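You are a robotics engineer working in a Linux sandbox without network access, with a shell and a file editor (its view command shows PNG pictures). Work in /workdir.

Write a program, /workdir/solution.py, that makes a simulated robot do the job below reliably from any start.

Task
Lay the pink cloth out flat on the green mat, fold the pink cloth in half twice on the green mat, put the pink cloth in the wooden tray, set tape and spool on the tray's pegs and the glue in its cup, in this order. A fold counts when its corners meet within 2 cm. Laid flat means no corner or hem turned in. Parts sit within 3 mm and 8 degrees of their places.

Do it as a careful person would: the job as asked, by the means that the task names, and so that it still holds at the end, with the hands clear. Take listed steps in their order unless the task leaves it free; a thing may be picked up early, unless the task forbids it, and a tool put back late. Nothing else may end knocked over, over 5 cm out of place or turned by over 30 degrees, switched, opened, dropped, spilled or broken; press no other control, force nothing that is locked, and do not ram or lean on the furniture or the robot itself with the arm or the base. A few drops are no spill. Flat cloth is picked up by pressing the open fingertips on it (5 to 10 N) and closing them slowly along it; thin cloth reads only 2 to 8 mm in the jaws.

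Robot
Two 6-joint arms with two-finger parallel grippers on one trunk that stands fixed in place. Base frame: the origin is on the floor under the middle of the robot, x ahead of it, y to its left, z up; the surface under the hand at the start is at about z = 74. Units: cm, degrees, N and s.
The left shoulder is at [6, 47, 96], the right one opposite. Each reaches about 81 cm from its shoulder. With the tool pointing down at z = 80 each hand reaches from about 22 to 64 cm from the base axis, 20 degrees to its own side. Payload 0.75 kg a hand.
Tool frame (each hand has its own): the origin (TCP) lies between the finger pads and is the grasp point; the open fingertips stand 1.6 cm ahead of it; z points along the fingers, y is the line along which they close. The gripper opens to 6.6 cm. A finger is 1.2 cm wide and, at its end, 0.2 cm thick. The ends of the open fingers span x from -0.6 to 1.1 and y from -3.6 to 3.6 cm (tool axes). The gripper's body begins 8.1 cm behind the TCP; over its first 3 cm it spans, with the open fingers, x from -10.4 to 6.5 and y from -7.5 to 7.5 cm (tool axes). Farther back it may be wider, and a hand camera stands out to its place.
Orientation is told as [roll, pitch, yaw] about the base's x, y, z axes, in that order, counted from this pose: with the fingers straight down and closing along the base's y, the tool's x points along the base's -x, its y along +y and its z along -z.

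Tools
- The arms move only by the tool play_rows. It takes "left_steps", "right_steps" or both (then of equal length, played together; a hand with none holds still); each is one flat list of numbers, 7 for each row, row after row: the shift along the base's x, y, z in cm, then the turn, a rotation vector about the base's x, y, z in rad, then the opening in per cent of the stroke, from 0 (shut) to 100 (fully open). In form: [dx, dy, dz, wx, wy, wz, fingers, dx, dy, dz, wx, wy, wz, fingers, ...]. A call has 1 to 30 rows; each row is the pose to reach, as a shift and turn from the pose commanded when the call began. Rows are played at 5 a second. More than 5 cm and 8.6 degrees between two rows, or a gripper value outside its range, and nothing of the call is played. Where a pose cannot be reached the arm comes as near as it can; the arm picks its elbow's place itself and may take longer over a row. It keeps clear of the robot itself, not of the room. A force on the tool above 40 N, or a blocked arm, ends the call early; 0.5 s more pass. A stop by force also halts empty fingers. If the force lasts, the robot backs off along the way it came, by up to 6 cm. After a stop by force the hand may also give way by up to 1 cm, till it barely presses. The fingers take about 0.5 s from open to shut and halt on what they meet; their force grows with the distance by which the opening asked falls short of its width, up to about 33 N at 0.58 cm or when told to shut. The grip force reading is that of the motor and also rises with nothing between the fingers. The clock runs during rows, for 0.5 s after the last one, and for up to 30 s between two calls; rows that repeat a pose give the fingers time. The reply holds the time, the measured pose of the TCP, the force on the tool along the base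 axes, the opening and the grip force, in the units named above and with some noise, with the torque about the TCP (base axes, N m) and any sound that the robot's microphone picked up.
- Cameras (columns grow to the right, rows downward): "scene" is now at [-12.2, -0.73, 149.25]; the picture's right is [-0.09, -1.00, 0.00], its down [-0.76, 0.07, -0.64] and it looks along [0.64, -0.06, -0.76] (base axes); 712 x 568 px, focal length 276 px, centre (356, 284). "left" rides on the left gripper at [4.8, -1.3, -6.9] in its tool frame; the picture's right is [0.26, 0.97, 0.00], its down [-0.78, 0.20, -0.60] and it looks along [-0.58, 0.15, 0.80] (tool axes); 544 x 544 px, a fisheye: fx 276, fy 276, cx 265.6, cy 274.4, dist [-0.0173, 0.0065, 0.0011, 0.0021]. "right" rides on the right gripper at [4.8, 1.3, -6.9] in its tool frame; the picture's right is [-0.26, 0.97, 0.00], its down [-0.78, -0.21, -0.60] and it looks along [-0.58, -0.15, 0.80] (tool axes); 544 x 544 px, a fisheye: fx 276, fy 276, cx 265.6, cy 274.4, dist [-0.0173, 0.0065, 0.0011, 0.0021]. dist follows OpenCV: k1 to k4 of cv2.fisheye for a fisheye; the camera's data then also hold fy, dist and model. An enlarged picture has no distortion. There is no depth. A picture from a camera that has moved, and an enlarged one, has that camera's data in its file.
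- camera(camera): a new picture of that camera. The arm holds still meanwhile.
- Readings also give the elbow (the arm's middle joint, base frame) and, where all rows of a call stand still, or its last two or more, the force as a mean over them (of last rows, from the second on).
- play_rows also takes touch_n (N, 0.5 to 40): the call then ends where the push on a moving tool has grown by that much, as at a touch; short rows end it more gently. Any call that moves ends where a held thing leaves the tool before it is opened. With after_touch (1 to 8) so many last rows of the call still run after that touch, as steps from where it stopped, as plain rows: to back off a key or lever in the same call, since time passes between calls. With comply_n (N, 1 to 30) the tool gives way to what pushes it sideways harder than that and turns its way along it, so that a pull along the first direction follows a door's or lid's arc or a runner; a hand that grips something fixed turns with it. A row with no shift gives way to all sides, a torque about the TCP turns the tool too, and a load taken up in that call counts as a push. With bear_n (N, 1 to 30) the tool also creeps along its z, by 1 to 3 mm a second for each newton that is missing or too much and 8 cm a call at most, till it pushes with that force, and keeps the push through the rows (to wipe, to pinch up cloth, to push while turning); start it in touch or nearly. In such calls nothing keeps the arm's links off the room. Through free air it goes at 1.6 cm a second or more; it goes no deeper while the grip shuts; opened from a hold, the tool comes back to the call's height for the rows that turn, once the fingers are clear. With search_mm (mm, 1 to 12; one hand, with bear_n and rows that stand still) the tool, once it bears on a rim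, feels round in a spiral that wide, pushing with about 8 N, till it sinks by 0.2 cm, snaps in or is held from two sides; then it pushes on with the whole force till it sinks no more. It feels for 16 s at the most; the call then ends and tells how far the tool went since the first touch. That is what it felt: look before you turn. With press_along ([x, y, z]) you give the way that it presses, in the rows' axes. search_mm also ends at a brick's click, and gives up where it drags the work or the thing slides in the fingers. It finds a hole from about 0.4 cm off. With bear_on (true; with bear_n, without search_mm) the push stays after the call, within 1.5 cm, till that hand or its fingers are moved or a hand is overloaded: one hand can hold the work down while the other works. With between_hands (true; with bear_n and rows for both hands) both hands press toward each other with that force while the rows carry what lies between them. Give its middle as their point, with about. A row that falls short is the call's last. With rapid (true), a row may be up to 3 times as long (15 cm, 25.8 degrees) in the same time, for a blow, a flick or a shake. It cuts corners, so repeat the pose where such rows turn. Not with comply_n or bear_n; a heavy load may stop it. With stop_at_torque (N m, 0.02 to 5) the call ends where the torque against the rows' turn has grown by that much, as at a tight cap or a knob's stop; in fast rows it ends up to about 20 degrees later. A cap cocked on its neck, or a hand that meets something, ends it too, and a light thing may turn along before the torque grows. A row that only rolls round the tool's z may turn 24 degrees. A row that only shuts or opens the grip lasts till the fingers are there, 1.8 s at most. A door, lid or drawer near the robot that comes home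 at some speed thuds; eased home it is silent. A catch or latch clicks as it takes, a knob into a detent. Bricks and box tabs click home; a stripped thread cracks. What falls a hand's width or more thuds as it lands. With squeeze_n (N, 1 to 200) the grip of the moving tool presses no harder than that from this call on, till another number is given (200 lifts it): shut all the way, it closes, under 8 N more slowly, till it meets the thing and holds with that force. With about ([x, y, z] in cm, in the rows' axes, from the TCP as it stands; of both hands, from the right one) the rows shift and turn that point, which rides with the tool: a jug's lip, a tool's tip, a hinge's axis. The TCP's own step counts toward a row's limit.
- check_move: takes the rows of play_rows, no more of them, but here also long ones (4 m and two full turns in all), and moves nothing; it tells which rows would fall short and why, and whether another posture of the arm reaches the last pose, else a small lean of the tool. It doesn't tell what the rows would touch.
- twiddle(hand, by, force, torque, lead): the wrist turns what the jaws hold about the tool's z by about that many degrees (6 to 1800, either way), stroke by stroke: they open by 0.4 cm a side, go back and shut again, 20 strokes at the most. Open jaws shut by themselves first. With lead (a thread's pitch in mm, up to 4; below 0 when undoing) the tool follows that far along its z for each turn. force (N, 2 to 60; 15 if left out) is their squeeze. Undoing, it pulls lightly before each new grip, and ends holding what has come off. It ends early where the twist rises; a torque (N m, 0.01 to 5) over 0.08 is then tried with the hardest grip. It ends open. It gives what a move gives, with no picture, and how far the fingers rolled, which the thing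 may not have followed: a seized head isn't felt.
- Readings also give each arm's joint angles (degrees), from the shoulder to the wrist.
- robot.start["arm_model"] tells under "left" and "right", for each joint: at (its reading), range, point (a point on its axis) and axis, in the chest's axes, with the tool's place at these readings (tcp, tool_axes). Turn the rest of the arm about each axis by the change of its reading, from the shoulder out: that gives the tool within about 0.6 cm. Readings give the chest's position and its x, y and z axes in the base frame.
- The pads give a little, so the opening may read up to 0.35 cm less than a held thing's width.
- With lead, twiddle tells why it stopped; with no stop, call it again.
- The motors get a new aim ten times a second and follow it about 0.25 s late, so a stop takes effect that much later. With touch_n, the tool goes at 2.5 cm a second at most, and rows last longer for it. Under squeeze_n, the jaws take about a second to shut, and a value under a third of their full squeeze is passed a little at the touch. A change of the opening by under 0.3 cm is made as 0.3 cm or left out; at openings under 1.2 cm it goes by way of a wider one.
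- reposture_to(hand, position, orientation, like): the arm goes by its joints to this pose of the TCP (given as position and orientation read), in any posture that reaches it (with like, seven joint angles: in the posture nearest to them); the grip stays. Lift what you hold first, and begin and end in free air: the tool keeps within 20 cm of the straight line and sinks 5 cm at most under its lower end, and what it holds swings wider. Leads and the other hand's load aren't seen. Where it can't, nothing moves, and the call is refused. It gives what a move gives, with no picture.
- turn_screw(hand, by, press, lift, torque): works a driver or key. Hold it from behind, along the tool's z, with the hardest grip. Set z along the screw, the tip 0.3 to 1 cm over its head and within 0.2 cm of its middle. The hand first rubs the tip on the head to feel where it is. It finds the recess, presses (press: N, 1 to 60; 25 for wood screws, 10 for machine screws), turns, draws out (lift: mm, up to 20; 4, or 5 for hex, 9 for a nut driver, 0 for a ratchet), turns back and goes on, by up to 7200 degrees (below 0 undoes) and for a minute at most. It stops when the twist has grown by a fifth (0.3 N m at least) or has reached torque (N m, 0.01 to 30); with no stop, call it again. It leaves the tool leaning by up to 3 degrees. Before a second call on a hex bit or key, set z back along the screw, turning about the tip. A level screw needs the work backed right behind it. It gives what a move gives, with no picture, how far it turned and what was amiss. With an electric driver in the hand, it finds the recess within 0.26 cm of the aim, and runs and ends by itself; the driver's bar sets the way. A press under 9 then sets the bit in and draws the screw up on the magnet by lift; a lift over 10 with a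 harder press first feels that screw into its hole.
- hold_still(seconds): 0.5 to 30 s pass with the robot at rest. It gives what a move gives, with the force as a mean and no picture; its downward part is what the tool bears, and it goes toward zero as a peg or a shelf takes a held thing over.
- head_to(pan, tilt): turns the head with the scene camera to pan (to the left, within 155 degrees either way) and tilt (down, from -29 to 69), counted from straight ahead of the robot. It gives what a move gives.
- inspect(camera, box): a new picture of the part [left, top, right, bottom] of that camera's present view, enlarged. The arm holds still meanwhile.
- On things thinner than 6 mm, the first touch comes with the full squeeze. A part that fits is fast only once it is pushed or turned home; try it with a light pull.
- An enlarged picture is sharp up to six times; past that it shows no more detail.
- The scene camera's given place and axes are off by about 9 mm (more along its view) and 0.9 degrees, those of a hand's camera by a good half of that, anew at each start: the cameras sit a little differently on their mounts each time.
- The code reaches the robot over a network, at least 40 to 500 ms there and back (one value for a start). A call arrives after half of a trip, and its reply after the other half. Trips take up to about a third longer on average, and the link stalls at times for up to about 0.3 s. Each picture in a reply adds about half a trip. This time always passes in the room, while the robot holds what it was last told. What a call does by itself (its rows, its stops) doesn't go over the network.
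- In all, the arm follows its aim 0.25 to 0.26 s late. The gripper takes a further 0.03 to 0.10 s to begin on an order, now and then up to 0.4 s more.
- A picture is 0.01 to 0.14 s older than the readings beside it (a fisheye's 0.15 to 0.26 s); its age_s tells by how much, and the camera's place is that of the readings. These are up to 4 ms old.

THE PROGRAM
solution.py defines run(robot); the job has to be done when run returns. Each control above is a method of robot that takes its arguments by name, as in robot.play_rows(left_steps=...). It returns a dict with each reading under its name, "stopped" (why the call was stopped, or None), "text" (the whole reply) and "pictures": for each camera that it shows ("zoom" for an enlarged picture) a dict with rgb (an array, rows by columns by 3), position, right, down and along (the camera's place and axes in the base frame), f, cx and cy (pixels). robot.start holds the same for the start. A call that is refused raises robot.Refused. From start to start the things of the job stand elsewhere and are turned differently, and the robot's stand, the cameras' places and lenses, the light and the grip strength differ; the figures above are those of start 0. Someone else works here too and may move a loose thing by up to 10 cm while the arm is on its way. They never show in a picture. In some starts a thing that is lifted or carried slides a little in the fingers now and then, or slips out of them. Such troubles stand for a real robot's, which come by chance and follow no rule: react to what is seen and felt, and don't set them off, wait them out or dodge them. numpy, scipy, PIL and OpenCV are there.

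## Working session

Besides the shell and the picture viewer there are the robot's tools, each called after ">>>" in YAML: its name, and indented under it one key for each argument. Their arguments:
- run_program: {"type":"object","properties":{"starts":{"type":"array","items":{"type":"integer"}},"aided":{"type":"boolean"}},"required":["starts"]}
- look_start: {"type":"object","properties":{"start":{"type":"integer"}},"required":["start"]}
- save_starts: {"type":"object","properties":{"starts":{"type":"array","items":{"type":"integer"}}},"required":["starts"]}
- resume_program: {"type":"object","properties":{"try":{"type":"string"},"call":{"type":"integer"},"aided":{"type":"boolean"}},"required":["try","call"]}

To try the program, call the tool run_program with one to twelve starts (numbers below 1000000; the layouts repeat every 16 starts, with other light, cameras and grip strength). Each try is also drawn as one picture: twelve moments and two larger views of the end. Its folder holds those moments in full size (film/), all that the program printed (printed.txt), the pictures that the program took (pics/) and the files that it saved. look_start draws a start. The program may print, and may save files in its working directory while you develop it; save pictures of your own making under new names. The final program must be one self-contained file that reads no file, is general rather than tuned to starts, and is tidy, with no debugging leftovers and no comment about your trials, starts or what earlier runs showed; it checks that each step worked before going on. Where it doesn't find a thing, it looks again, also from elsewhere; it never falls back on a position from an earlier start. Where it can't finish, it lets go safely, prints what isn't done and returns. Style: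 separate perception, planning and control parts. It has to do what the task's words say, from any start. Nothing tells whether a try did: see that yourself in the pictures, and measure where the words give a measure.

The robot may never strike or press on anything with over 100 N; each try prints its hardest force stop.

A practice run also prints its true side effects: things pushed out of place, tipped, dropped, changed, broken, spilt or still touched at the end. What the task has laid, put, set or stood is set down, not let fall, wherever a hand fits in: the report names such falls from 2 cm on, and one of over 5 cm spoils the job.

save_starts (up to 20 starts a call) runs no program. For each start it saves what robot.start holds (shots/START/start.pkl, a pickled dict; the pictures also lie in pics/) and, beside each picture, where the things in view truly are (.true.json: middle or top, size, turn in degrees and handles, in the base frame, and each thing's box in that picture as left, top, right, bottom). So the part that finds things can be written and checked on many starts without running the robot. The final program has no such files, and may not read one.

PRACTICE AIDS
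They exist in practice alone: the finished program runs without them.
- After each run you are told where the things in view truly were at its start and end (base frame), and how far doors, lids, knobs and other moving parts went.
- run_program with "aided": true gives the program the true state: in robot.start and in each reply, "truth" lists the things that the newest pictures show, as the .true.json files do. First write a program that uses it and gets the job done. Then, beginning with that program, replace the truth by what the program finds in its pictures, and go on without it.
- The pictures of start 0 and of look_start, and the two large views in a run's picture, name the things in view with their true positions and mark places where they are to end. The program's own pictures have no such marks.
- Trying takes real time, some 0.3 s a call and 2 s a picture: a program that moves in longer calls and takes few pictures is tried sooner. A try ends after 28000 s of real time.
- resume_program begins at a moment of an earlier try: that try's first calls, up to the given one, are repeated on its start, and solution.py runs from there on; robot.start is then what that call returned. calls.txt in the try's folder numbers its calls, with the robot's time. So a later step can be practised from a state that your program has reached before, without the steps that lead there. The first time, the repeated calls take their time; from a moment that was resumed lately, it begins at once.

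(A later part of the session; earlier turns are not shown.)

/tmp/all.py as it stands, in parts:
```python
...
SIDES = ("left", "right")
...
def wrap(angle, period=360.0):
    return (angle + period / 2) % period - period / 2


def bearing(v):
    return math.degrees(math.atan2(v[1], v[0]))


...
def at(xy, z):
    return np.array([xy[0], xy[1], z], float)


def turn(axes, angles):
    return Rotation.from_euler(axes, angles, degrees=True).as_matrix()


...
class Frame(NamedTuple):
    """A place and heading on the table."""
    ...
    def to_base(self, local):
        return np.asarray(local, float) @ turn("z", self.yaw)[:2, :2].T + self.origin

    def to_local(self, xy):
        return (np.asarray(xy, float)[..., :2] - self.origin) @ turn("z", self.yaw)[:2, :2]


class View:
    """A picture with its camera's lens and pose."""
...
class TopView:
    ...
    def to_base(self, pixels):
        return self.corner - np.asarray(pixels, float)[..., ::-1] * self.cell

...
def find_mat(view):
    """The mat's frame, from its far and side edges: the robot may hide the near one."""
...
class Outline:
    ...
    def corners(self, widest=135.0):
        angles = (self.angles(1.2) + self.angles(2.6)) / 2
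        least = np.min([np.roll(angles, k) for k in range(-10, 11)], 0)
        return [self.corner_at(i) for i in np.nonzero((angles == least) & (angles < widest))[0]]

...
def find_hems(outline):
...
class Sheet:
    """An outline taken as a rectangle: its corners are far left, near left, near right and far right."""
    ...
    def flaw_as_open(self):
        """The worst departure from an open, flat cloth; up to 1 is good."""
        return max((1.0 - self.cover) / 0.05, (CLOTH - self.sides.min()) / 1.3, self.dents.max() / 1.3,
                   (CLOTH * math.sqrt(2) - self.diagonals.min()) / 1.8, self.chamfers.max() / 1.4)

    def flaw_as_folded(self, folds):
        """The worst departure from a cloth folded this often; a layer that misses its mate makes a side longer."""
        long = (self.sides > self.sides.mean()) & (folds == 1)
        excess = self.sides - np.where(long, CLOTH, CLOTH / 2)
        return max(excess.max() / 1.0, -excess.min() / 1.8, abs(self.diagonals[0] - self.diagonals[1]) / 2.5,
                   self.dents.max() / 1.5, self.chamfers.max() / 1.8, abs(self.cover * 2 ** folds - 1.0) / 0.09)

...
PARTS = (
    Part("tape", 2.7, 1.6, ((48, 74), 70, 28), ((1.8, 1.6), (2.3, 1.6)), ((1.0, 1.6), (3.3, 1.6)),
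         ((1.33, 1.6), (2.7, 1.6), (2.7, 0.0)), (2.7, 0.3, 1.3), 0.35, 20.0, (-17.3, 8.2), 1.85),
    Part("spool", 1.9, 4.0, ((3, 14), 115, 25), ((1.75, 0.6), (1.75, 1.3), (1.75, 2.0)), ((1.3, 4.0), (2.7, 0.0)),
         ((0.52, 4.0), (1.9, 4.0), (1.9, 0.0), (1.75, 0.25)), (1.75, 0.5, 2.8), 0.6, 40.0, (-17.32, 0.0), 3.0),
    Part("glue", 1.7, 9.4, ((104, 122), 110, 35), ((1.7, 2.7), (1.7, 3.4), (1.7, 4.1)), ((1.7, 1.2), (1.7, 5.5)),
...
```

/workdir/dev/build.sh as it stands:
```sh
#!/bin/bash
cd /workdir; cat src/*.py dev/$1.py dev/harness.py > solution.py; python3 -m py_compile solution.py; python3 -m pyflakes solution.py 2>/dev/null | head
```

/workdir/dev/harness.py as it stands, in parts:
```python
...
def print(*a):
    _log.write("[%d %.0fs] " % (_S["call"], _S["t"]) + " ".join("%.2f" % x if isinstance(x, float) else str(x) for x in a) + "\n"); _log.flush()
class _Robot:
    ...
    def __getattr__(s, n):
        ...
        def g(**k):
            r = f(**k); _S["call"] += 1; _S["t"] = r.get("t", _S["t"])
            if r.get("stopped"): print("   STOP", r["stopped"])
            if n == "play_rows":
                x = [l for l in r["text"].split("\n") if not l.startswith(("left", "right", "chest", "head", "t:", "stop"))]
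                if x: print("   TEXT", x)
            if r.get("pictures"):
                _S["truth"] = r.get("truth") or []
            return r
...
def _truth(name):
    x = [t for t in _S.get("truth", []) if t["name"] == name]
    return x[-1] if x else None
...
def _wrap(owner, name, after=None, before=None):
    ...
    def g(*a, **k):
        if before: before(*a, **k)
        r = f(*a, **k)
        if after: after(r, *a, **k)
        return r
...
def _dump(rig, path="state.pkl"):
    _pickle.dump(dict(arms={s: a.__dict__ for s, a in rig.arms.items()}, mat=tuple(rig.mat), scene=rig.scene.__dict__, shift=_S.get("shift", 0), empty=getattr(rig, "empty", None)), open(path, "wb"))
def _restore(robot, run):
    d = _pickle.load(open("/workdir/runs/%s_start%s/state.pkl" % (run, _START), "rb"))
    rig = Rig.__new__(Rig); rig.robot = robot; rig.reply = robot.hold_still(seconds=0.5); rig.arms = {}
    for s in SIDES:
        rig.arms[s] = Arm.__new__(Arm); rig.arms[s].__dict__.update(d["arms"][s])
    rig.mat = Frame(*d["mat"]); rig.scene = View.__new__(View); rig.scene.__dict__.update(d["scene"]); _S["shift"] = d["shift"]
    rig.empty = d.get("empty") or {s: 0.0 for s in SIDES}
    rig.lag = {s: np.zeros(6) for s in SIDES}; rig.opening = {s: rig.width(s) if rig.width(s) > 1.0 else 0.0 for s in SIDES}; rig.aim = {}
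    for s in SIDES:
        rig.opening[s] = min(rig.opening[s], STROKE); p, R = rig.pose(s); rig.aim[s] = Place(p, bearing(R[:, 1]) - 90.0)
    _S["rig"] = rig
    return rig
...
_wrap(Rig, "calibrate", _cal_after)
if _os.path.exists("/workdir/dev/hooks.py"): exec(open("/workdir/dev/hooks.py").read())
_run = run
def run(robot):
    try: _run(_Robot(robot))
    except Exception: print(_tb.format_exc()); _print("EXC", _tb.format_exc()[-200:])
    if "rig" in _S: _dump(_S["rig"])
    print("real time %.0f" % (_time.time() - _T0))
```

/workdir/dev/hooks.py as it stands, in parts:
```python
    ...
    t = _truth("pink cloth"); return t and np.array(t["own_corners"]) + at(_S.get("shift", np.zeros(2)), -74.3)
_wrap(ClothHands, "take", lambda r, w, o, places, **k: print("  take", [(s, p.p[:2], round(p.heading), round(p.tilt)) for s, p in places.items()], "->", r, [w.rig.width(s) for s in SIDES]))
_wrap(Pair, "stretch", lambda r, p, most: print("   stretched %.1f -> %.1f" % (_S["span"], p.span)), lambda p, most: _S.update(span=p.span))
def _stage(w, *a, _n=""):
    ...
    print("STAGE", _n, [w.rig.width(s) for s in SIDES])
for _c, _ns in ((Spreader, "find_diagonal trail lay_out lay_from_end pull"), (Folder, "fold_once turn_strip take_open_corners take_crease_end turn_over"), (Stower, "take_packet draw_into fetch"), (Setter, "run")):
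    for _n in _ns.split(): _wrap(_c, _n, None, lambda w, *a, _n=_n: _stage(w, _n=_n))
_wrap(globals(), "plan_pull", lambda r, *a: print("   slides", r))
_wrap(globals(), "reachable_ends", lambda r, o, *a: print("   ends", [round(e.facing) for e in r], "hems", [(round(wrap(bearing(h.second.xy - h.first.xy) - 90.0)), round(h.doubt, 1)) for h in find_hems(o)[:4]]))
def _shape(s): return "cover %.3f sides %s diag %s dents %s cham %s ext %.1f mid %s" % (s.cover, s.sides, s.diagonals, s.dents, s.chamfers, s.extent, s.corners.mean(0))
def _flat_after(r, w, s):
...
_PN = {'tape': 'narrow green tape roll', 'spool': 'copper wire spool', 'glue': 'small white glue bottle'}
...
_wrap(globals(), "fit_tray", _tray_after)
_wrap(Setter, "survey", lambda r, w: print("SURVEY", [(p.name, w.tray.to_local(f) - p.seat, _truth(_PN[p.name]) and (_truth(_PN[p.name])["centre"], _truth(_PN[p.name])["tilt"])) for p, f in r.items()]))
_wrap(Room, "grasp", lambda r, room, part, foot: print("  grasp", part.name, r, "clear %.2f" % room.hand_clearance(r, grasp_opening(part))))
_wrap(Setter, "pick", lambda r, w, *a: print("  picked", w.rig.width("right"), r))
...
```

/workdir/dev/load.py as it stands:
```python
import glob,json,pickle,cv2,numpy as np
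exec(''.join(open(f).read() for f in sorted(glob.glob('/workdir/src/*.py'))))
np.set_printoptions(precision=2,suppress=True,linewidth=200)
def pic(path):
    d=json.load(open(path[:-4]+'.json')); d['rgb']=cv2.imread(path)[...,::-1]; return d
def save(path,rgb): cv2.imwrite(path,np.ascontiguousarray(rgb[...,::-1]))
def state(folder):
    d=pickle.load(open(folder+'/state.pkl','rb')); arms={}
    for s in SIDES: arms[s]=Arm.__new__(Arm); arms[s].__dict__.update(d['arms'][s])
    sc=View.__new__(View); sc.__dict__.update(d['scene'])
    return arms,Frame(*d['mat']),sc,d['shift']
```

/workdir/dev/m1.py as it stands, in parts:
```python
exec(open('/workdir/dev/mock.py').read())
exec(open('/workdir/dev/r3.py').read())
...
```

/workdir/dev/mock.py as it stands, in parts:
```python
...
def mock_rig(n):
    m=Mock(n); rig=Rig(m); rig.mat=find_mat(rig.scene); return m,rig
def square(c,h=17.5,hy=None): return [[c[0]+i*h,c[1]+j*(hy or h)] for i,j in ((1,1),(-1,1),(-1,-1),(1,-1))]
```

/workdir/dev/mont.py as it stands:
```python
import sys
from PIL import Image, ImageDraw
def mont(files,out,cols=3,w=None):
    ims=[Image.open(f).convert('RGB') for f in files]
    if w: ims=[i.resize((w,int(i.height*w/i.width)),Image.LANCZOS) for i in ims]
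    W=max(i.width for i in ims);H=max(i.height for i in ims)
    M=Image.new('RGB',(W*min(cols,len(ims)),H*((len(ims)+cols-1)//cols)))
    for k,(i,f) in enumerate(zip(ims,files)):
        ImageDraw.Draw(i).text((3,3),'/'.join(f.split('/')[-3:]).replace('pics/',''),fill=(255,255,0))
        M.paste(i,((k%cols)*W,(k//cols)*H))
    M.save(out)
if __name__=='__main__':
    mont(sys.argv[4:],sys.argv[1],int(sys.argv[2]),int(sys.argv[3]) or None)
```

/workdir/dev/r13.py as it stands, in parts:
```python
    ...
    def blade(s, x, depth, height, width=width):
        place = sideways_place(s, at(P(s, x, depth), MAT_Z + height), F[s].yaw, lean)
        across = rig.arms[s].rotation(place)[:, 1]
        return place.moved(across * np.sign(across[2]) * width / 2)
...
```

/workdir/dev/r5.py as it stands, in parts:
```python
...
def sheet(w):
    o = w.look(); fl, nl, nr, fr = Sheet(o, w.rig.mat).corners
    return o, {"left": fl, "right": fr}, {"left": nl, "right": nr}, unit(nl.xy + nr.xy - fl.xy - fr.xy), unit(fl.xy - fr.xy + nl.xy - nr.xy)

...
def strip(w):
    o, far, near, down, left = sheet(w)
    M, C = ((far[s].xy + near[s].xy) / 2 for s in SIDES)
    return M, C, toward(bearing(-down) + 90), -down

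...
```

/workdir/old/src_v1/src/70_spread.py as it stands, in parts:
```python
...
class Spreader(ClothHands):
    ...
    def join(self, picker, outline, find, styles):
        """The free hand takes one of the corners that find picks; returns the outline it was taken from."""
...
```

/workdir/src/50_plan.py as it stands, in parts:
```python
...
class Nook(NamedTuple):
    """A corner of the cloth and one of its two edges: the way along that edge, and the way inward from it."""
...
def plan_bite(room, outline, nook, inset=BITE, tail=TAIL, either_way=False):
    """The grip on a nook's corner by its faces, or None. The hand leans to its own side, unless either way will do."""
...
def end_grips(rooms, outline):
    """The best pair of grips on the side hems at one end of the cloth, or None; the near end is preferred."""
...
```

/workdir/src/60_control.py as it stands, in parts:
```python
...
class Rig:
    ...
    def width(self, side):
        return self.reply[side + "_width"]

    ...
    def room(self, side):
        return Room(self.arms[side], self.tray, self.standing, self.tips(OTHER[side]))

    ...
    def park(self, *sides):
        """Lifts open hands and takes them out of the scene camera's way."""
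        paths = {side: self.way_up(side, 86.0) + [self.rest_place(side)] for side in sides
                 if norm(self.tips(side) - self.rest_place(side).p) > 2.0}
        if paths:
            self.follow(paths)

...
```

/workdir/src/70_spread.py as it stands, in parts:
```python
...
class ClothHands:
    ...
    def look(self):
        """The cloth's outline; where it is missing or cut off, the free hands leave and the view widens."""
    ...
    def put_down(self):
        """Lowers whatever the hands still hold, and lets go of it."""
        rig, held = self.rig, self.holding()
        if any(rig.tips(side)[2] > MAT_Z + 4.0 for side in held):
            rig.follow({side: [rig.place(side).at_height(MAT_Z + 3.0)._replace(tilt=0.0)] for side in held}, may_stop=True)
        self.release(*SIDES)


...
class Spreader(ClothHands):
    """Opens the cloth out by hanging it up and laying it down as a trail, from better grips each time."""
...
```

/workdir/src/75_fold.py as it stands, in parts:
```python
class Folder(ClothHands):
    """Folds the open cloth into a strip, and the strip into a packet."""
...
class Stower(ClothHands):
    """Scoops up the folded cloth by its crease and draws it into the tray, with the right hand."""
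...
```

```bash
cd /workdir; python3 - <<'EOF'
p='/workdir/dev/harness.py'; s=open(p).read()
s=s.replace('''empty=getattr(rig, "empty", None)), open''','''empty=getattr(rig, "empty", None), tray=rig.tray and tuple(rig.tray), standing={p.name: f for p, f in rig.standing.items()}), open''')
s=s.replace('''    rig.empty = d.get("empty")''','''    rig.tray = Frame(*d["tray"]) if d.get("tray") else Frame(rig.mat.to_base([7.0, -37.0]), rig.mat.yaw); rig.standing = {p: d["standing"][p.name] for p in PARTS if p.name in d.get("standing", {})}
    rig.empty = d.get("empty")''')
open(p,'w').write(s)
p='/workdir/dev/hooks.py'; s=open(p).read()
a=s.index('_wrap(ClothHands, "take"'); b=s.index('_wrap(Pair, "stretch"')
s=s[:a]+'''def _g(g): return (g.side, "B%+d/%d" % (g.blade.roll, g.blade.heading) if g.blade else "P", g.stand.p[:2], round(g.stand.heading), round(g.stand.tilt), round(float(g.cost), 1))
_wrap(ClothHands, "take", lambda r, w, o, grips, *a, **k: print("  take", [_g(g) for g in grips], "->", r, [w.rig.width(s) for s in SIDES]))
'''+s[b:]
s=s.replace('"find_diagonal trail lay_out lay_from_end pull"','"find_diagonal trail lay_out lay_from_end"').replace('fold_once turn_strip take_open_corners take_crease_end','fold_once turn_strip take_crease_end')
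a=s.index('_wrap(globals(), "plan_pull"'); b=s.index('def _shape(')
s=s[:a]+'''_wrap(globals(), "open_ends", lambda r, o, *a: print("   hems", [(round(wrap(bearing(h.second.xy - h.first.xy) - 90.0)), round(float(h.doubt), 1)) for h in find_hems(o)[:4]]))
'''+s[b:]
a=s.index('_wrap(Setter, "survey"'); b=s.index('_wrap(Room, "grasp"')
s=s[:a]+'''_wrap(Rig, "survey", lambda r, w: print("SURVEY", w.tray, [(p.name, w.tray.to_local(f) - p.seat, _truth(_PN[p.name]) and (_truth(_PN[p.name])["centre"], _truth(_PN[p.name])["tilt"])) for p, f in w.standing.items()]))
'''+s[b:]
open(p,'w').write(s)
p='/workdir/dev/brief.py'; s=open(p).read()
s=s.replace('''''.join(re.findall(r"\\('(.)",x)).upper()''','''''.join(a.upper()+b.lower() for a,b in re.findall(r"\\('(.)\\w+', '(.)",x))''')
open(p,'w').write(s)
p='/workdir/dev/mock.py'; s=open(p).read()
s=s.replace("rig.mat=find_mat(rig.scene); return","rig.mat=find_mat(rig.scene); rig.tray=Frame(rig.mat.to_base([7,-37]),rig.mat.yaw); rig.standing={p:at(rig.mat.to_base([-19,y]),74) for p,y in zip(PARTS,(-30,-37,-45))}; rig.survey=lambda: None; rig.park(*SIDES); return")
open(p,'w').write(s)
EOF
cat > dev/t7.py <<'EOF'
exec(open('/workdir/dev/mock.py').read())
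import traceback,time
def G(g): return g and (g.side, "B%+d/%d" % (g.blade.roll, g.blade.heading) if g.blade else "P", g.stand.p[:2], round(g.stand.heading), round(g.stand.tilt), round(float(g.cost), 1))
for n in (0,3):
    m,rig=mock_rig(n); rig.scene=View(m.start['pictures']['scene'])
    print(rig.mat)
    sp=Spreader(rig,False); m.poly=square(sp.goal); sp.run(); sheet=Sheet(sp.look(),rig.mat); print(sheet.sides, sheet.flaw_as_open())
    def attempt(f,*a):
        t=time.time(); m.t=0
        try: r=f(*a); print(f.__name__,'ok',round(m.t), '%.1fs'%(time.time()-t), m.worst); m.worst={}; return r
        except (Trouble,Spoilt) as t: print(f.__name__,'TROUBLE',t)
        except Exception: traceback.print_exc()
    rooms=lambda: {s:rig.room(s) for s in SIDES}
    for c in ((47,-2),(45,-10),(42,5),(50,8)):
      for ang in (0,20,40,-20,-40):
        m.poly=(np.array(square((0,0)))@turn('z',ang)[:2,:2].T+c).tolist(); o=sp.look(); g=end_grips(rooms(),o); print(c,ang,g and [G(x) for x in g])
    m.poly=square(sp.goal); o=sp.look()
    attempt(sp.lay_from_end,o,end_grips(rooms(),o))
    far=[plan_bite(rig.room(s),o,Nook(sheet.corners[k],np.array([-1.,0]),sheet.inwards[j])) for s,k,j in (('left',0,0),('right',3,2))]; print([G(x) for x in far])
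    if all(far): attempt(sp.lay_from_end,o,far)
    m.poly=[[66,13],[47,12],[30,-11],[52,-8]]
    k=attempt(sp.find_diagonal,sp.look()); attempt(sp.lay_out,k); sp.put_down()
    m.poly=square(sp.goal)
    f=Folder(rig,1.0)
    attempt(f.fold_once,sheet)
    m.poly=square((45.5,-5.5),8.75,17.5); strip=Sheet(f.look(),rig.mat); print(strip.flaw_as_folded(1))
    attempt(f.turn_strip,strip,np.array([46.5,-3]))
    m.poly=square((46.5,-3),17.5,8.75); strip=Sheet(f.look(),rig.mat); print(strip.flaw_as_folded(1))
    attempt(f.fold_again,strip)
    m.poly=square((45,-3),8.75); p=Sheet(f.look(),rig.mat); print(p.flaw_as_folded(2))
    s=Stower(rig); attempt(s.take_packet,p)
    attempt(s.draw_into,rig.tray); attempt(s.fetch,p.outline,rig.tray)
EOF
python3 dev/t7.py
```

```text
Frame(origin=array([ 50.1 , -10.95]), yaw=0.0)
[35.31 35.39 35.34 35.22] 0.23188409229836643
(47, -2) 0 [('left', 'B-45/0', array([34.99, 13.2 ]), -89, 0, 0.2), ('right', 'B+45/-1', array([ 35.27, -17.04]), 89, 0, 0.3)]
(47, -2) 20 [('left', 'B-36/4', array([30.7 ,  8.18]), -70, 0, 0.6), ('right', 'B+45/20', array([ 40.72, -20.38]), 110, 0, 0.5)]
(47, -2) 40 [('left', 'P', array([29.99,  3.74]), -51, 0, 0.1), ('right', 'P', array([ 49.33, -19.84]), 130, 0, 0.6)]
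(47, -2) -20 [('left', 'B-45/-20', array([41.04, 16.18]), -110, 0, 0.4), ('right', 'B+36/-3', array([ 30.3 , -12.15]), 72, 0, 0.6)]
(47, -2) -40 [('left', 'P', array([49.46, 15.71]), -129, 0, 0.6), ('right', 'P', array([29.92, -7.51]), 50, 0, 0.1)]
(45, -10) 0 [('left', 'B-45/0', array([33.1,  5.2]), -90, 0, 0.2), ('right', 'B+45/0', array([ 33.02, -25.11]), 89, 0, 0.3)]
(45, -10) 20 [('left', 'B-45/-9', array([28.63,  0.15]), -69, 0, 1.0), ('right', 'B+45/20', array([ 38.97, -28.21]), 111, 0, 0.5)]
(45, -10) 40 [('left', 'P', array([28.13, -4.32]), -50, 0, 0.1), ('right', 'P', array([ 47.36, -27.81]), 130, 0, 0.7)]
(45, -10) -20 [('left', 'B-45/-20', array([38.88,  8.27]), -110, 0, 0.4), ('right', 'B+45/8', array([ 28.7 , -20.17]), 68, 0, 1.1)]
(45, -10) -40 [('left', 'P', array([47.51,  7.87]), -129, 0, 0.5), ('right', 'P', array([ 28.03, -15.63]), 50, 0, 0.0)]
(42, 5) 0 [('left', 'B-45/0', array([30.16, 20.16]), -89, 0, 0.3), ('right', 'B+36/0', array([ 29.99, -10.16]), 89, 0, 0.2)]
(42, 5) 20 [('left', 'P', array([27.64, 15.91]), -71, 0, 0.1), ('right', 'P', array([ 38.24, -12.46]), 110, 0, 0.4)]
(42, 5) 40 [('left', 'P', array([47.49, 22.02]), 41, 0, 0.7), ('right', 'P', array([24.3 ,  2.59]), 200, 0, 1.6)]
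(42, 5) -20 [('left', 'B-45/9', array([58.53, 14.65]), -96, 26, 2.5), ('right', 'B+45/-19', array([ 48.49, -13.11]), 71, 0, 0.2)]
(42, 5) -40 None
(50, 8) 0 [('left', 'B-45/0', array([37.95, 23.06]), -91, 0, 0.3), ('right', 'B+45/1', array([37.93, -7.2 ]), 92, 0, 0.3)]
(50, 8) 20 [('left', 'B-45/4', array([33.62, 18.27]), -70, 0, 0.6), ('right', 'B+45/18', array([ 43.78, -10.25]), 109, 0, 0.4)]
(50, 8) 40 [('left', 'B-36/11', array([30.97, 11.88]), -49, 0, 1.0), ('right', 'B+45/26', array([ 50.68, -11.25]), 132, 0, 1.1)]
(50, 8) -20 [('left', 'B-45/-20', array([43.83, 26.33]), -111, 0, 0.5), ('right', 'B+45/-5', array([33.48, -2.2 ]), 70, 0, 0.6)]
(50, 8) -40 [('left', 'B-45/-38', array([50.59, 27.37]), -129, 0, 0.7), ('right', 'B+36/-10', array([31.11,  4.01]), 50, 0, 1.1)]
lay_from_end ok 51 0.3s {('left', np.float64(30.0), np.float64(5.0), np.float64(80.0)): (0.0, array([ -45.,   43.,  107., -102.,   30.,   47.])), ('left', np.float64(30.0), np.float64(10.0), np.float64(75.0)): (0.0, array([ -44.,   47.,  107., -104.,   32.,   51.]))}
[('left', 'B-45/14', array([59.4 ,  6.78]), -75, 32, 2.0), ('right', 'B+45/0', array([ 59.31, -22.92]), 90, 4, 0.5)]
lay_from_end ok 48 0.3s {}
find_diagonal TROUBLE the cloth has slipped out
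fold_once ok 44 0.9s {('left', np.float64(30.0), np.float64(10.0), np.float64(75.0)): (0.0, array([ -43.,   47.,  107., -102.,   32.,   51.]))}
0.3944843204796058
turn_strip ok 19 0.3s {}
0.4900280718748711
fold_again ok 55 0.7s {('left', np.float64(30.0), np.float64(5.0), np.float64(75.0)): (0.0, array([ -48.,   49.,  102., -101.,   30.,   45.]))}
0.6402241156363147
take_packet ok 13 0.1s {}
draw_into ok 14 0.2s {}
fetch ok 6 0.1s {}
Frame(origin=array([50.63, -9.16]), yaw=0.8593693706337291)
[35.39 35.26 35.38 35.36] 0.2586919196447985
(47, -2) 0 [('left', 'B-45/-1', array([35.12, 13.11]), -91, 0, 0.3), ('right', 'B+45/0', array([ 34.8 , -16.47]), 91, 0, 0.3)]
(47, -2) 20 [('left', 'B-36/4', array([30.67,  8.15]), -70, 0, 0.6), ('right', 'B+45/18', array([ 40.89, -20.17]), 109, 0, 0.4)]
(47, -2) 40 [('left', 'P', array([29.78,  3.56]), -51, 0, 0.1), ('right', 'P', array([ 49.24, -19.96]), 131, 0, 0.6)]
(47, -2) -20 [('left', 'B-45/-19', array([40.93, 16.28]), -109, 0, 0.4), ('right', 'B+36/-5', array([ 30.68, -12.13]), 69, 0, 0.6)]
(47, -2) -40 [('left', 'P', array([49.49, 15.84]), -131, 0, 0.6), ('right', 'P', array([29.95, -7.53]), 51, 0, 0.0)]
(45, -10) 0 [('left', 'B-45/1', array([32.91,  5.23]), -88, 0, 0.2), ('right', 'B+45/0', array([ 32.87, -24.73]), 89, 0, 0.3)]
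(45, -10) 20 [('left', 'B-45/19', array([51.43,  7.98]), -70, 6, 0.4), ('right', 'B+45/-11', array([ 61.35, -19.23]), 94, 36, 2.9)]
(45, -10) 40 [('left', 'P', array([28.03, -4.37]), -50, 0, 0.1), ('right', 'P', array([ 47.57, -27.61]), 129, 0, 0.7)]
(45, -10) -20 [('left', 'P', array([41.12,  7.45]), -110, 0, 0.4), ('right', 'P', array([ 30.84, -20.84]), 70, 0, 0.1)]
(45, -10) -40 [('left', 'P', array([47.46,  7.78]), -131, 0, 0.5), ('right', 'P', array([ 28.15, -15.59]), 49, 0, 0.0)]
(42, 5) 0 [('left', 'B-45/0', array([30.04, 20.16]), -90, 0, 0.3), ('right', 'B+36/0', array([29.77, -9.29]), 89, 0, 0.2)]
(42, 5) 20 [('left', 'P', array([27.86, 15.91]), -70, 0, 0.1), ('right', 'P', array([ 38.28, -12.43]), 110, 0, 0.4)]
(42, 5) 40 None
(42, 5) -20 [('left', 'B-45/10', array([58.57, 14.4 ]), -95, 26, 2.5), ('right', 'B+45/-19', array([ 48.36, -13.32]), 70, 0, 0.2)]
(42, 5) -40 None
(50, 8) 0 [('left', 'B-45/0', array([38.01, 23.12]), -89, 0, 0.3), ('right', 'B+45/1', array([37.73, -7.42]), 91, 0, 0.3)]
(50, 8) 20 [('left', 'B-45/5', array([33.61, 18.14]), -69, 0, 0.6), ('right', 'B+45/18', array([ 44.22, -10.06]), 108, 0, 0.4)]
(50, 8) 40 [('left', 'B-36/11', array([30.86, 11.99]), -49, 0, 1.0), ('right', 'B+36/39', array([ 50.47, -11.37]), 130, 0, 0.6)]
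(50, 8) -20 [('left', 'B-45/-18', array([44.18, 26.24]), -109, 0, 0.5), ('right', 'B+45/-6', array([33.55, -1.74]), 69, 0, 0.6)]
(50, 8) -40 [('left', 'B-45/-40', array([50.53, 27.45]), 49, 0, 0.7), ('right', 'B+36/-9', array([31.  ,  4.01]), 51, 0, 1.1)]
lay_from_end ok 50 0.5s {('left', np.float64(30.0), np.float64(10.0), np.float64(75.0)): (0.0, array([ -41.,   46.,  109., -101.,   34.,   52.]))}
[('left', 'B-45/15', array([59.98,  8.15]), -75, 32, 2.0), ('right', 'B+36/0', array([ 59.82, -19.72]), 90, 14, 0.8)]
lay_from_end ok 48 0.5s {}
find_diagonal TROUBLE the cloth has slipped out
fold_once ok 44 0.5s {('left', np.float64(30.0), np.float64(10.0), np.float64(75.0)): (0.0, array([ -41.,   46.,  109., -102.,   33.,   52.]))}
0.29633038499311226
turn_strip ok 20 0.2s {}
0.5015388392791316
fold_again ok 55 0.5s {('left', np.float64(30.0), np.float64(5.0), np.float64(75.0)): (0.0, array([ -48.,   49.,  102., -102.,   29.,   45.]))}
0.5441989091650045
take_packet ok 13 0.1s {}
draw_into ok 14 0.1s {}
fetch ok 6 0.0s {}Traceback (most recent call last):
  File "/workdir/dev/t7.py", line 10, in attempt
    try: r=f(*a); print(f.__name__,'ok',round(m.t), '%.1fs'%(time.time()-t), m.worst); m.worst={}; return r
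           ~^^^^
  File "<string>", line 1649, in lay_out
KeyError: None
Traceback (most recent call last):
  File "/workdir/dev/t7.py", line 10, in attempt
    try: r=f(*a); print(f.__name__,'ok',round(m.t), '%.1fs'%(time.time()-t), m.worst); m.worst={}; return r
           ~^^^^
  File "<string>", line 1649, in lay_out
KeyError: None
```

```bash
cd /workdir; dev/build.sh f1
```

```text
(no output)
```

>>> run_program:
  starts: [0,1,2,3,4,5]
  aided: true

```text
start 0: the program ran to its end; ended at 534 s after 180 calls; force stops 0; side effects: none; picture: runs/117_start0/film.png
truly, at the start (base frame, cm): pink cloth middle [48.3, 33.6, 76.1], its own corners [[37.5, 38.9, 75.9], [41.9, 29.7, 75.0], [42.6, 21.3, 76.7], [56.2, 37.4, 74.1]], 23% lying open; green mat top [49.0, -10.0, 74.2], turned -90.0 degrees; wooden tray top [56.0, -47.0, 74.5], turned -90.0 degrees; narrow green tape roll middle [29.1, -37.7, 74.8], turned 178.0 degrees; copper wire spool middle [29.8, -47.5, 76.0], turned -67.0 degrees; small white glue bottle middle [42.5, -64.5, 78.7], turned -23.0 degrees; wooden tray middle [51.5, -47.0, 75.7], turned -90.0 degrees
truly, at the end (base frame, cm): pink cloth middle [61.2, -7.6, 74.9], its own corners [[54.7, -21.0, 74.3], [52.2, 1.9, 74.3], [46.1, -5.5, 75.9], [68.5, -24.0, 75.6]], 41% lying open; green mat top [49.0, -10.0, 74.2], turned -90.0 degrees; wooden tray top [56.0, -47.0, 74.5], turned -90.0 degrees; narrow green tape roll middle [29.1, -37.7, 74.8], turned 178.0 degrees; copper wire spool middle [29.8, -47.5, 76.0], turned -67.0 degrees; small white glue bottle middle [42.5, -64.5, 78.7], turned -23.0 degrees; wooden tray middle [51.5, -47.0, 75.7], turned -90.0 degrees
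EXC ^^^^
  File "solution.py", line 2015, in g
    if before: before(*a, **k)
               ~~~~~~^^^^^^^^^
  File "<string>", line 11, in <lambda>
  File "<string>", line 8, in _stage
SystemError: time

start 1: the program ran to its end; ended at 387 s after 143 calls; force stops 0; side effects: none; picture: runs/117_start1/film.png
truly, at the start (base frame, cm): pink cloth middle [45.9, 35.7, 76.7], its own corners [[35.0, 41.4, 74.1], [40.2, 32.4, 77.1], [40.0, 25.0, 74.1], [53.9, 41.6, 74.1]], 23% lying open; green mat top [44.0, -5.0, 74.2], turned -90.0 degrees; wooden tray top [51.0, -42.0, 74.5], turned -90.0 degrees; narrow green tape roll middle [24.0, -33.5, 74.8], turned -177.0 degrees; copper wire spool middle [24.8, -43.6, 76.0], turned -179.0 degrees; small white glue bottle middle [25.1, -55.1, 78.7], turned 149.0 degrees; wooden tray middle [46.5, -42.0, 75.7], turned -90.0 degrees
truly, at the end (base frame, cm): pink cloth middle [56.5, 3.0, 74.8], its own corners [[57.7, -11.0, 75.4], [58.4, 8.9, 74.8], [44.8, 23.1, 74.1], [43.0, -11.2, 74.3]], 59% lying open; green mat top [44.0, -5.0, 74.2], turned -90.0 degrees; wooden tray top [51.0, -42.0, 74.5], turned -90.0 degrees; narrow green tape roll middle [24.0, -33.5, 74.8], turned -177.0 degrees; copper wire spool middle [24.8, -43.6, 76.0], turned -179.0 degrees; small white glue bottle middle [25.1, -55.1, 78.7], turned 149.0 degrees; wooden tray middle [46.5, -42.0, 75.7], turned -90.0 degrees
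EXC ^^^^
  File "solution.py", line 2015, in g
    if before: before(*a, **k)
               ~~~~~~^^^^^^^^^
  File "<string>", line 11, in <lambda>
  File "<string>", line 8, in _stage
SystemError: time

start 2: the program ran to its end; ended at 572 s after 216 calls; force stops 2, the hardest at 40 N; side effects: none; picture: runs/117_start2/film.png
truly, at the start (base frame, cm): pink cloth middle [48.4, 31.3, 76.6], its own corners [[42.0, 41.1, 74.6], [41.3, 31.9, 75.2], [39.2, 21.7, 75.8], [56.8, 34.5, 74.1]], 26% lying open; green mat top [49.0, -10.0, 74.2], turned -90.0 degrees; wooden tray top [56.0, -47.0, 74.5], turned -90.0 degrees; narrow green tape roll middle [30.1, -37.9, 74.8], turned 178.0 degrees; copper wire spool middle [27.9, -45.9, 76.0], turned -173.0 degrees; small white glue bottle middle [29.2, -61.4, 78.7], turned -124.0 degrees; wooden tray middle [51.5, -47.0, 75.7], turned -90.0 degrees
truly, at the end (base frame, cm): pink cloth middle [46.0, -6.1, 74.7], its own corners [[54.7, 0.2, 74.4], [54.5, 1.0, 74.7], [54.4, 3.3, 74.3], [53.0, 3.2, 74.4]], 26% lying open; green mat top [49.0, -10.0, 74.2], turned -90.0 degrees; wooden tray top [55.9, -47.1, 74.5], turned -90.0 degrees; narrow green tape roll middle [30.1, -37.9, 74.8], turned 178.0 degrees; copper wire spool middle [27.9, -45.9, 76.0], turned -173.0 degrees; small white glue bottle middle [29.2, -61.4, 78.7], turned -124.0 degrees; wooden tray middle [51.4, -47.1, 75.7], turned -90.0 degrees
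EXC ^^^^
  File "solution.py", line 2015, in g
    if before: before(*a, **k)
               ~~~~~~^^^^^^^^^
  File "<string>", line 11, in <lambda>
  File "<string>", line 8, in _stage
SystemError: time

start 3: the program ran to its end; ended at 403 s after 144 calls; force stops 1, the hardest at 40 N; side effects: none; picture: runs/117_start3/film.png
truly, at the start (base frame, cm): pink cloth middle [55.5, 30.5, 76.4], its own corners [[46.3, 37.8, 74.1], [49.5, 27.9, 76.2], [46.9, 21.9, 74.4], [62.0, 33.1, 77.7]], 19% lying open; green mat top [49.0, -10.0, 74.2], turned -90.0 degrees; wooden tray top [56.0, -47.0, 74.5], turned -90.0 degrees; narrow green tape roll middle [28.9, -39.4, 74.8], turned -175.0 degrees; copper wire spool middle [28.7, -46.6, 76.0], turned 172.0 degrees; small white glue bottle middle [39.8, -63.7, 78.7], turned 152.0 degrees; wooden tray middle [51.5, -47.0, 75.7], turned -90.0 degrees
truly, at the end (base frame, cm): pink cloth middle [50.6, -7.4, 74.5], its own corners [[36.8, -24.4, 74.3], [63.3, -24.5, 75.0], [65.9, 10.5, 76.0], [36.1, 9.4, 74.3]], 87% lying open; green mat top [49.0, -10.0, 74.2], turned -90.0 degrees; wooden tray top [55.9, -47.2, 74.5], turned -90.0 degrees; narrow green tape roll middle [28.9, -39.4, 74.8], turned -175.0 degrees; copper wire spool middle [28.7, -46.6, 76.0], turned 172.0 degrees; small white glue bottle middle [39.8, -63.7, 78.7], turned 152.0 degrees; wooden tray middle [51.4, -47.2, 75.7], turned -90.0 degrees
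EXC ^^^^
  File "solution.py", line 2015, in g
    if before: before(*a, **k)
               ~~~~~~^^^^^^^^^
  File "<string>", line 11, in <lambda>
  File "<string>", line 8, in _stage
SystemError: time

start 4: the program ran to its end; ended at 419 s after 175 calls; force stops 0; side effects: none; picture: runs/117_start4/film.png
truly, at the start (base frame, cm): pink cloth middle [44.1, 36.0, 76.5], its own corners [[38.2, 45.6, 74.2], [38.7, 35.5, 74.1], [34.3, 26.9, 74.1], [50.5, 38.9, 74.0]], 27% lying open; green mat top [44.0, -5.0, 74.2], turned -90.0 degrees; wooden tray top [51.0, -42.0, 74.5], turned -90.0 degrees; narrow green tape roll middle [25.0, -32.5, 74.8], turned -180.0 degrees; copper wire spool middle [23.3, -39.9, 76.0], turned 179.0 degrees; small white glue bottle middle [24.5, -50.5, 78.7], turned 43.0 degrees; wooden tray middle [46.5, -42.0, 75.7], turned -90.0 degrees
truly, at the end (base frame, cm): pink cloth middle [64.6, -9.1, 75.4], its own corners [[64.3, -20.8, 75.5], [64.1, -21.0, 77.6], [49.5, -10.8, 74.4], [58.4, 6.0, 74.3]], 33% lying open; green mat top [44.0, -5.0, 74.2], turned -90.0 degrees; wooden tray top [51.0, -42.0, 74.5], turned -90.0 degrees; narrow green tape roll middle [25.0, -32.5, 74.8], turned -180.0 degrees; copper wire spool middle [23.3, -39.9, 76.0], turned 179.0 degrees; small white glue bottle middle [24.5, -50.5, 78.7], turned 43.0 degrees; wooden tray middle [46.5, -42.0, 75.7], turned -90.0 degrees
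EXC ^^^^
  File "solution.py", line 2015, in g
    if before: before(*a, **k)
               ~~~~~~^^^^^^^^^
  File "<string>", line 11, in <lambda>
  File "<string>", line 8, in _stage
SystemError: time

start 5: the program ran to its end; ended at 591 s after 199 calls; force stops 0; side effects: none; picture: runs/117_start5/film.png
truly, at the start (base frame, cm): pink cloth middle [38.0, 35.4, 76.5], its own corners [[31.1, 45.6, 74.8], [32.3, 35.2, 76.5], [29.1, 24.3, 75.2], [49.7, 37.7, 74.1]], 27% lying open; green mat top [44.0, -5.0, 74.2], turned -90.0 degrees; wooden tray top [51.0, -42.0, 74.5], turned -90.0 degrees; narrow green tape roll middle [24.4, -36.3, 74.8], turned 173.0 degrees; copper wire spool middle [24.1, -59.1, 76.0], turned -120.0 degrees; small white glue bottle middle [24.8, -43.7, 78.7], turned 142.0 degrees; wooden tray middle [46.5, -42.0, 75.7], turned -90.0 degrees
truly, at the end (base frame, cm): pink cloth middle [56.0, -4.9, 75.1], its own corners [[48.0, -19.5, 74.8], [56.5, -14.5, 76.0], [57.2, 3.0, 75.1], [42.0, -7.0, 74.5]], 38% lying open; green mat top [44.0, -5.0, 74.2], turned -90.0 degrees; wooden tray top [51.0, -42.0, 74.5], turned -90.0 degrees; narrow green tape roll middle [24.4, -36.3, 74.8], turned 173.0 degrees; copper wire spool middle [24.1, -59.1, 76.0], turned -120.0 degrees; small white glue bottle middle [24.8, -43.7, 78.7], turned 142.0 degrees; wooden tray middle [46.5, -42.0, 75.7], turned -90.0 degrees
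EXC ^^^^
  File "solution.py", line 2015, in g
    if before: before(*a, **k)
               ~~~~~~^^^^^^^^^
  File "<string>", line 11, in <lambda>
  File "<string>", line 8, in _stage
SystemError: time
```

```bash
cd /workdir; python3 dev/brief.py runs/117_start*; python3 dev/mont.py /tmp/m.png 8 245 runs/117_start0/d*.jpg runs/117_start1/d*.jpg
```

```text
== runs/117_start0 001:0.26 
  [21 30s] HEAP Lp+ trail 002:0.23 003:0.25 Rb+ trail 004:0.37 Lb+ lay_out 005:0.35 Rp+ <spreading: the hands hold the cloth too close together> 006:0.32 
  [73 194s] HEAP Rp+ trail 007:0.18 008:0.22 Rb+ trail 009:0.46 Lb+ lay_out 010:0.28 Rp+ <spreading: the hands hold the cloth too close together> 011:0.27 
  [128 364s] HEAP Rp+ trail 012:0.32 013:0.36 Rp+ trail 014:0.18 015:0.22 Rp+ trail 016:0.24 017:0.27 Rp+ trail 018:0.34 019:0.44 Rp+ <spreading: the cloth stays bunched> 020:0.43 <SystemError: time> end 533s
== runs/117_start1 001:0.29 
  [21 26s] HEAP Lp+ trail 002:0.28 Rb+ lay_out 003:0.37 Lp+ 004:0.69 005:0.70 FLAT=7.80F(14.1) 
  [56 128s] HEAP Lp-[0.0,6.22] 006:0.67 Lp+ trail 007:0.27 Rb+ lay_out 008:0.35 Lp+ 009:0.52 010:0.53 
  [100 253s] HEAP Lp+ trail 011:0.27 Rp-[0.18,0.0] 012:0.26 Rb+ lay_out 013:0.51 Lp+ 014:0.63 015:0.63 FLAT=10.00F(14.7) <SystemError: time> end 387s
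== runs/117_start2 001:0.32 
  [21 28s] HEAP Lp+ trail 002:0.32 Rb+ lay_out 003:0.35 Lp+ 004:0.42 Rp+ <spreading: the hands hold the cloth too close together> 005:0.34 
  [66 165s] HEAP Rp+ trail 006:0.33 007:0.34 Lb+ trail 008:0.35 Rb+ lay_out 009:0.48 Lp+ 010:0.70 011:0.72 FLAT=10.03F(14.5) 
  [122 345s] END LbRb+ 012:0.98 FLAT=0.57T(34.2) 013:0.98 
  [143 405s] fold_once <STOP stopped in row 6 (right hand): the force on the tool passed its l> LbRb-[0.0,0.18] <folding: a corner is not in the hand> 014:0.96 
  [158 442s] fold_once <STOP stopped in row 6 (left hand): the force on the tool passed its li> LbRb+ flip 015:0.58 018:0.49 F1=0.33(1.4) rot 019:0.49 F1=0.34(1.5) Lb+ crease 020:0.49 flip 021:0.23 023:0.25 F2=1.09(3.4) <starting over with the cloth: the cloth does not lie true after 2 fold> 024:0.25 <SystemError: time> end 571s
== runs/117_start3 001:0.24 
  [21 30s] HEAP Lp+ trail 002:0.30 Rb+ lay_out 003:0.23 Lp+ 004:0.28 <spreading: the hand found no hold> 005:0.35 
  [58 150s] HEAP Lp+ trail 006:0.27 Rb+ lay_out 007:0.53 008:0.54 
  [84 228s] END LbRb+ 009:0.91 FLAT=4.52F(28.1) 
  [104 284s] END LbRb+ 010:0.94 FLAT=2.04F(30.8) 
  [124 343s] END <STOP stopped in row 6 (left hand): the force on the tool passed its li> LbRb+ 011:0.88 FLAT=3.28F(26.5) <SystemError: time> end 402s
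== runs/117_start4 001:0.30 
  [21 24s] HEAP Lp+ trail 002:0.30 Rb+ lay_out 003:0.39 Lp+ 004:0.61 005:0.65 FLAT=12.47F(8.2) 
  [57 132s] END LbRb-[0.18,0.0] <spreading: a corner is not in the hand> 006:0.62 FLAT=12.60F(9.0) 
  [72 165s] END LbRb+ 007:0.61 FLAT=13.74F(7.8) 
  [93 216s] END LbRb-[0.0,0.18] <spreading: a corner is not in the hand> 008:0.59 
  [108 247s] END LbRb+ 009:0.95 FLAT=1.58F(31.3) 
  [129 300s] END LbRb-[0.0,0.22] <spreading: a corner is not in the hand> 010:0.95 FLAT=2.34F(33.0) 
  [144 332s] HEAP Lp+ trail 011:0.36 Rb+ lay_out 012:0.33 <spreading: the hand found no hold> 013:0.37 <SystemError: time> end 419s
== runs/117_start5 001:0.31 
  [21 29s] HEAP <spreading: the cloth has been moved> 002:0.31 
  [26 42s] HEAP Lp+ trail 003:0.39 Rb+ lay_out 004:0.44 Lp+ 005:0.36 <spreading: the hand found no hold> 006:0.39 
  [65 165s] HEAP Lp+ trail 007:0.24 Rb+ lay_out 008:0.41 Lp+ 009:0.35 Rp+ <spreading: the hands hold the cloth too close together> 010:0.49 
  [113 332s] HEAP Lp+ trail 011:0.36 012:0.39 Rp+ trail 013:0.23 014:0.26 Rp+ trail 015:0.20 016:0.25 Rp-[6.21,0.0] 017:0.26 Lb+ trail 018:0.30 Rp+ lay_out 019:0.57 Lp+ 020:0.41 Rp+ <spreading: the hands hold the cloth too close together> 021:0.41 <SystemError: time> end 591s
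```

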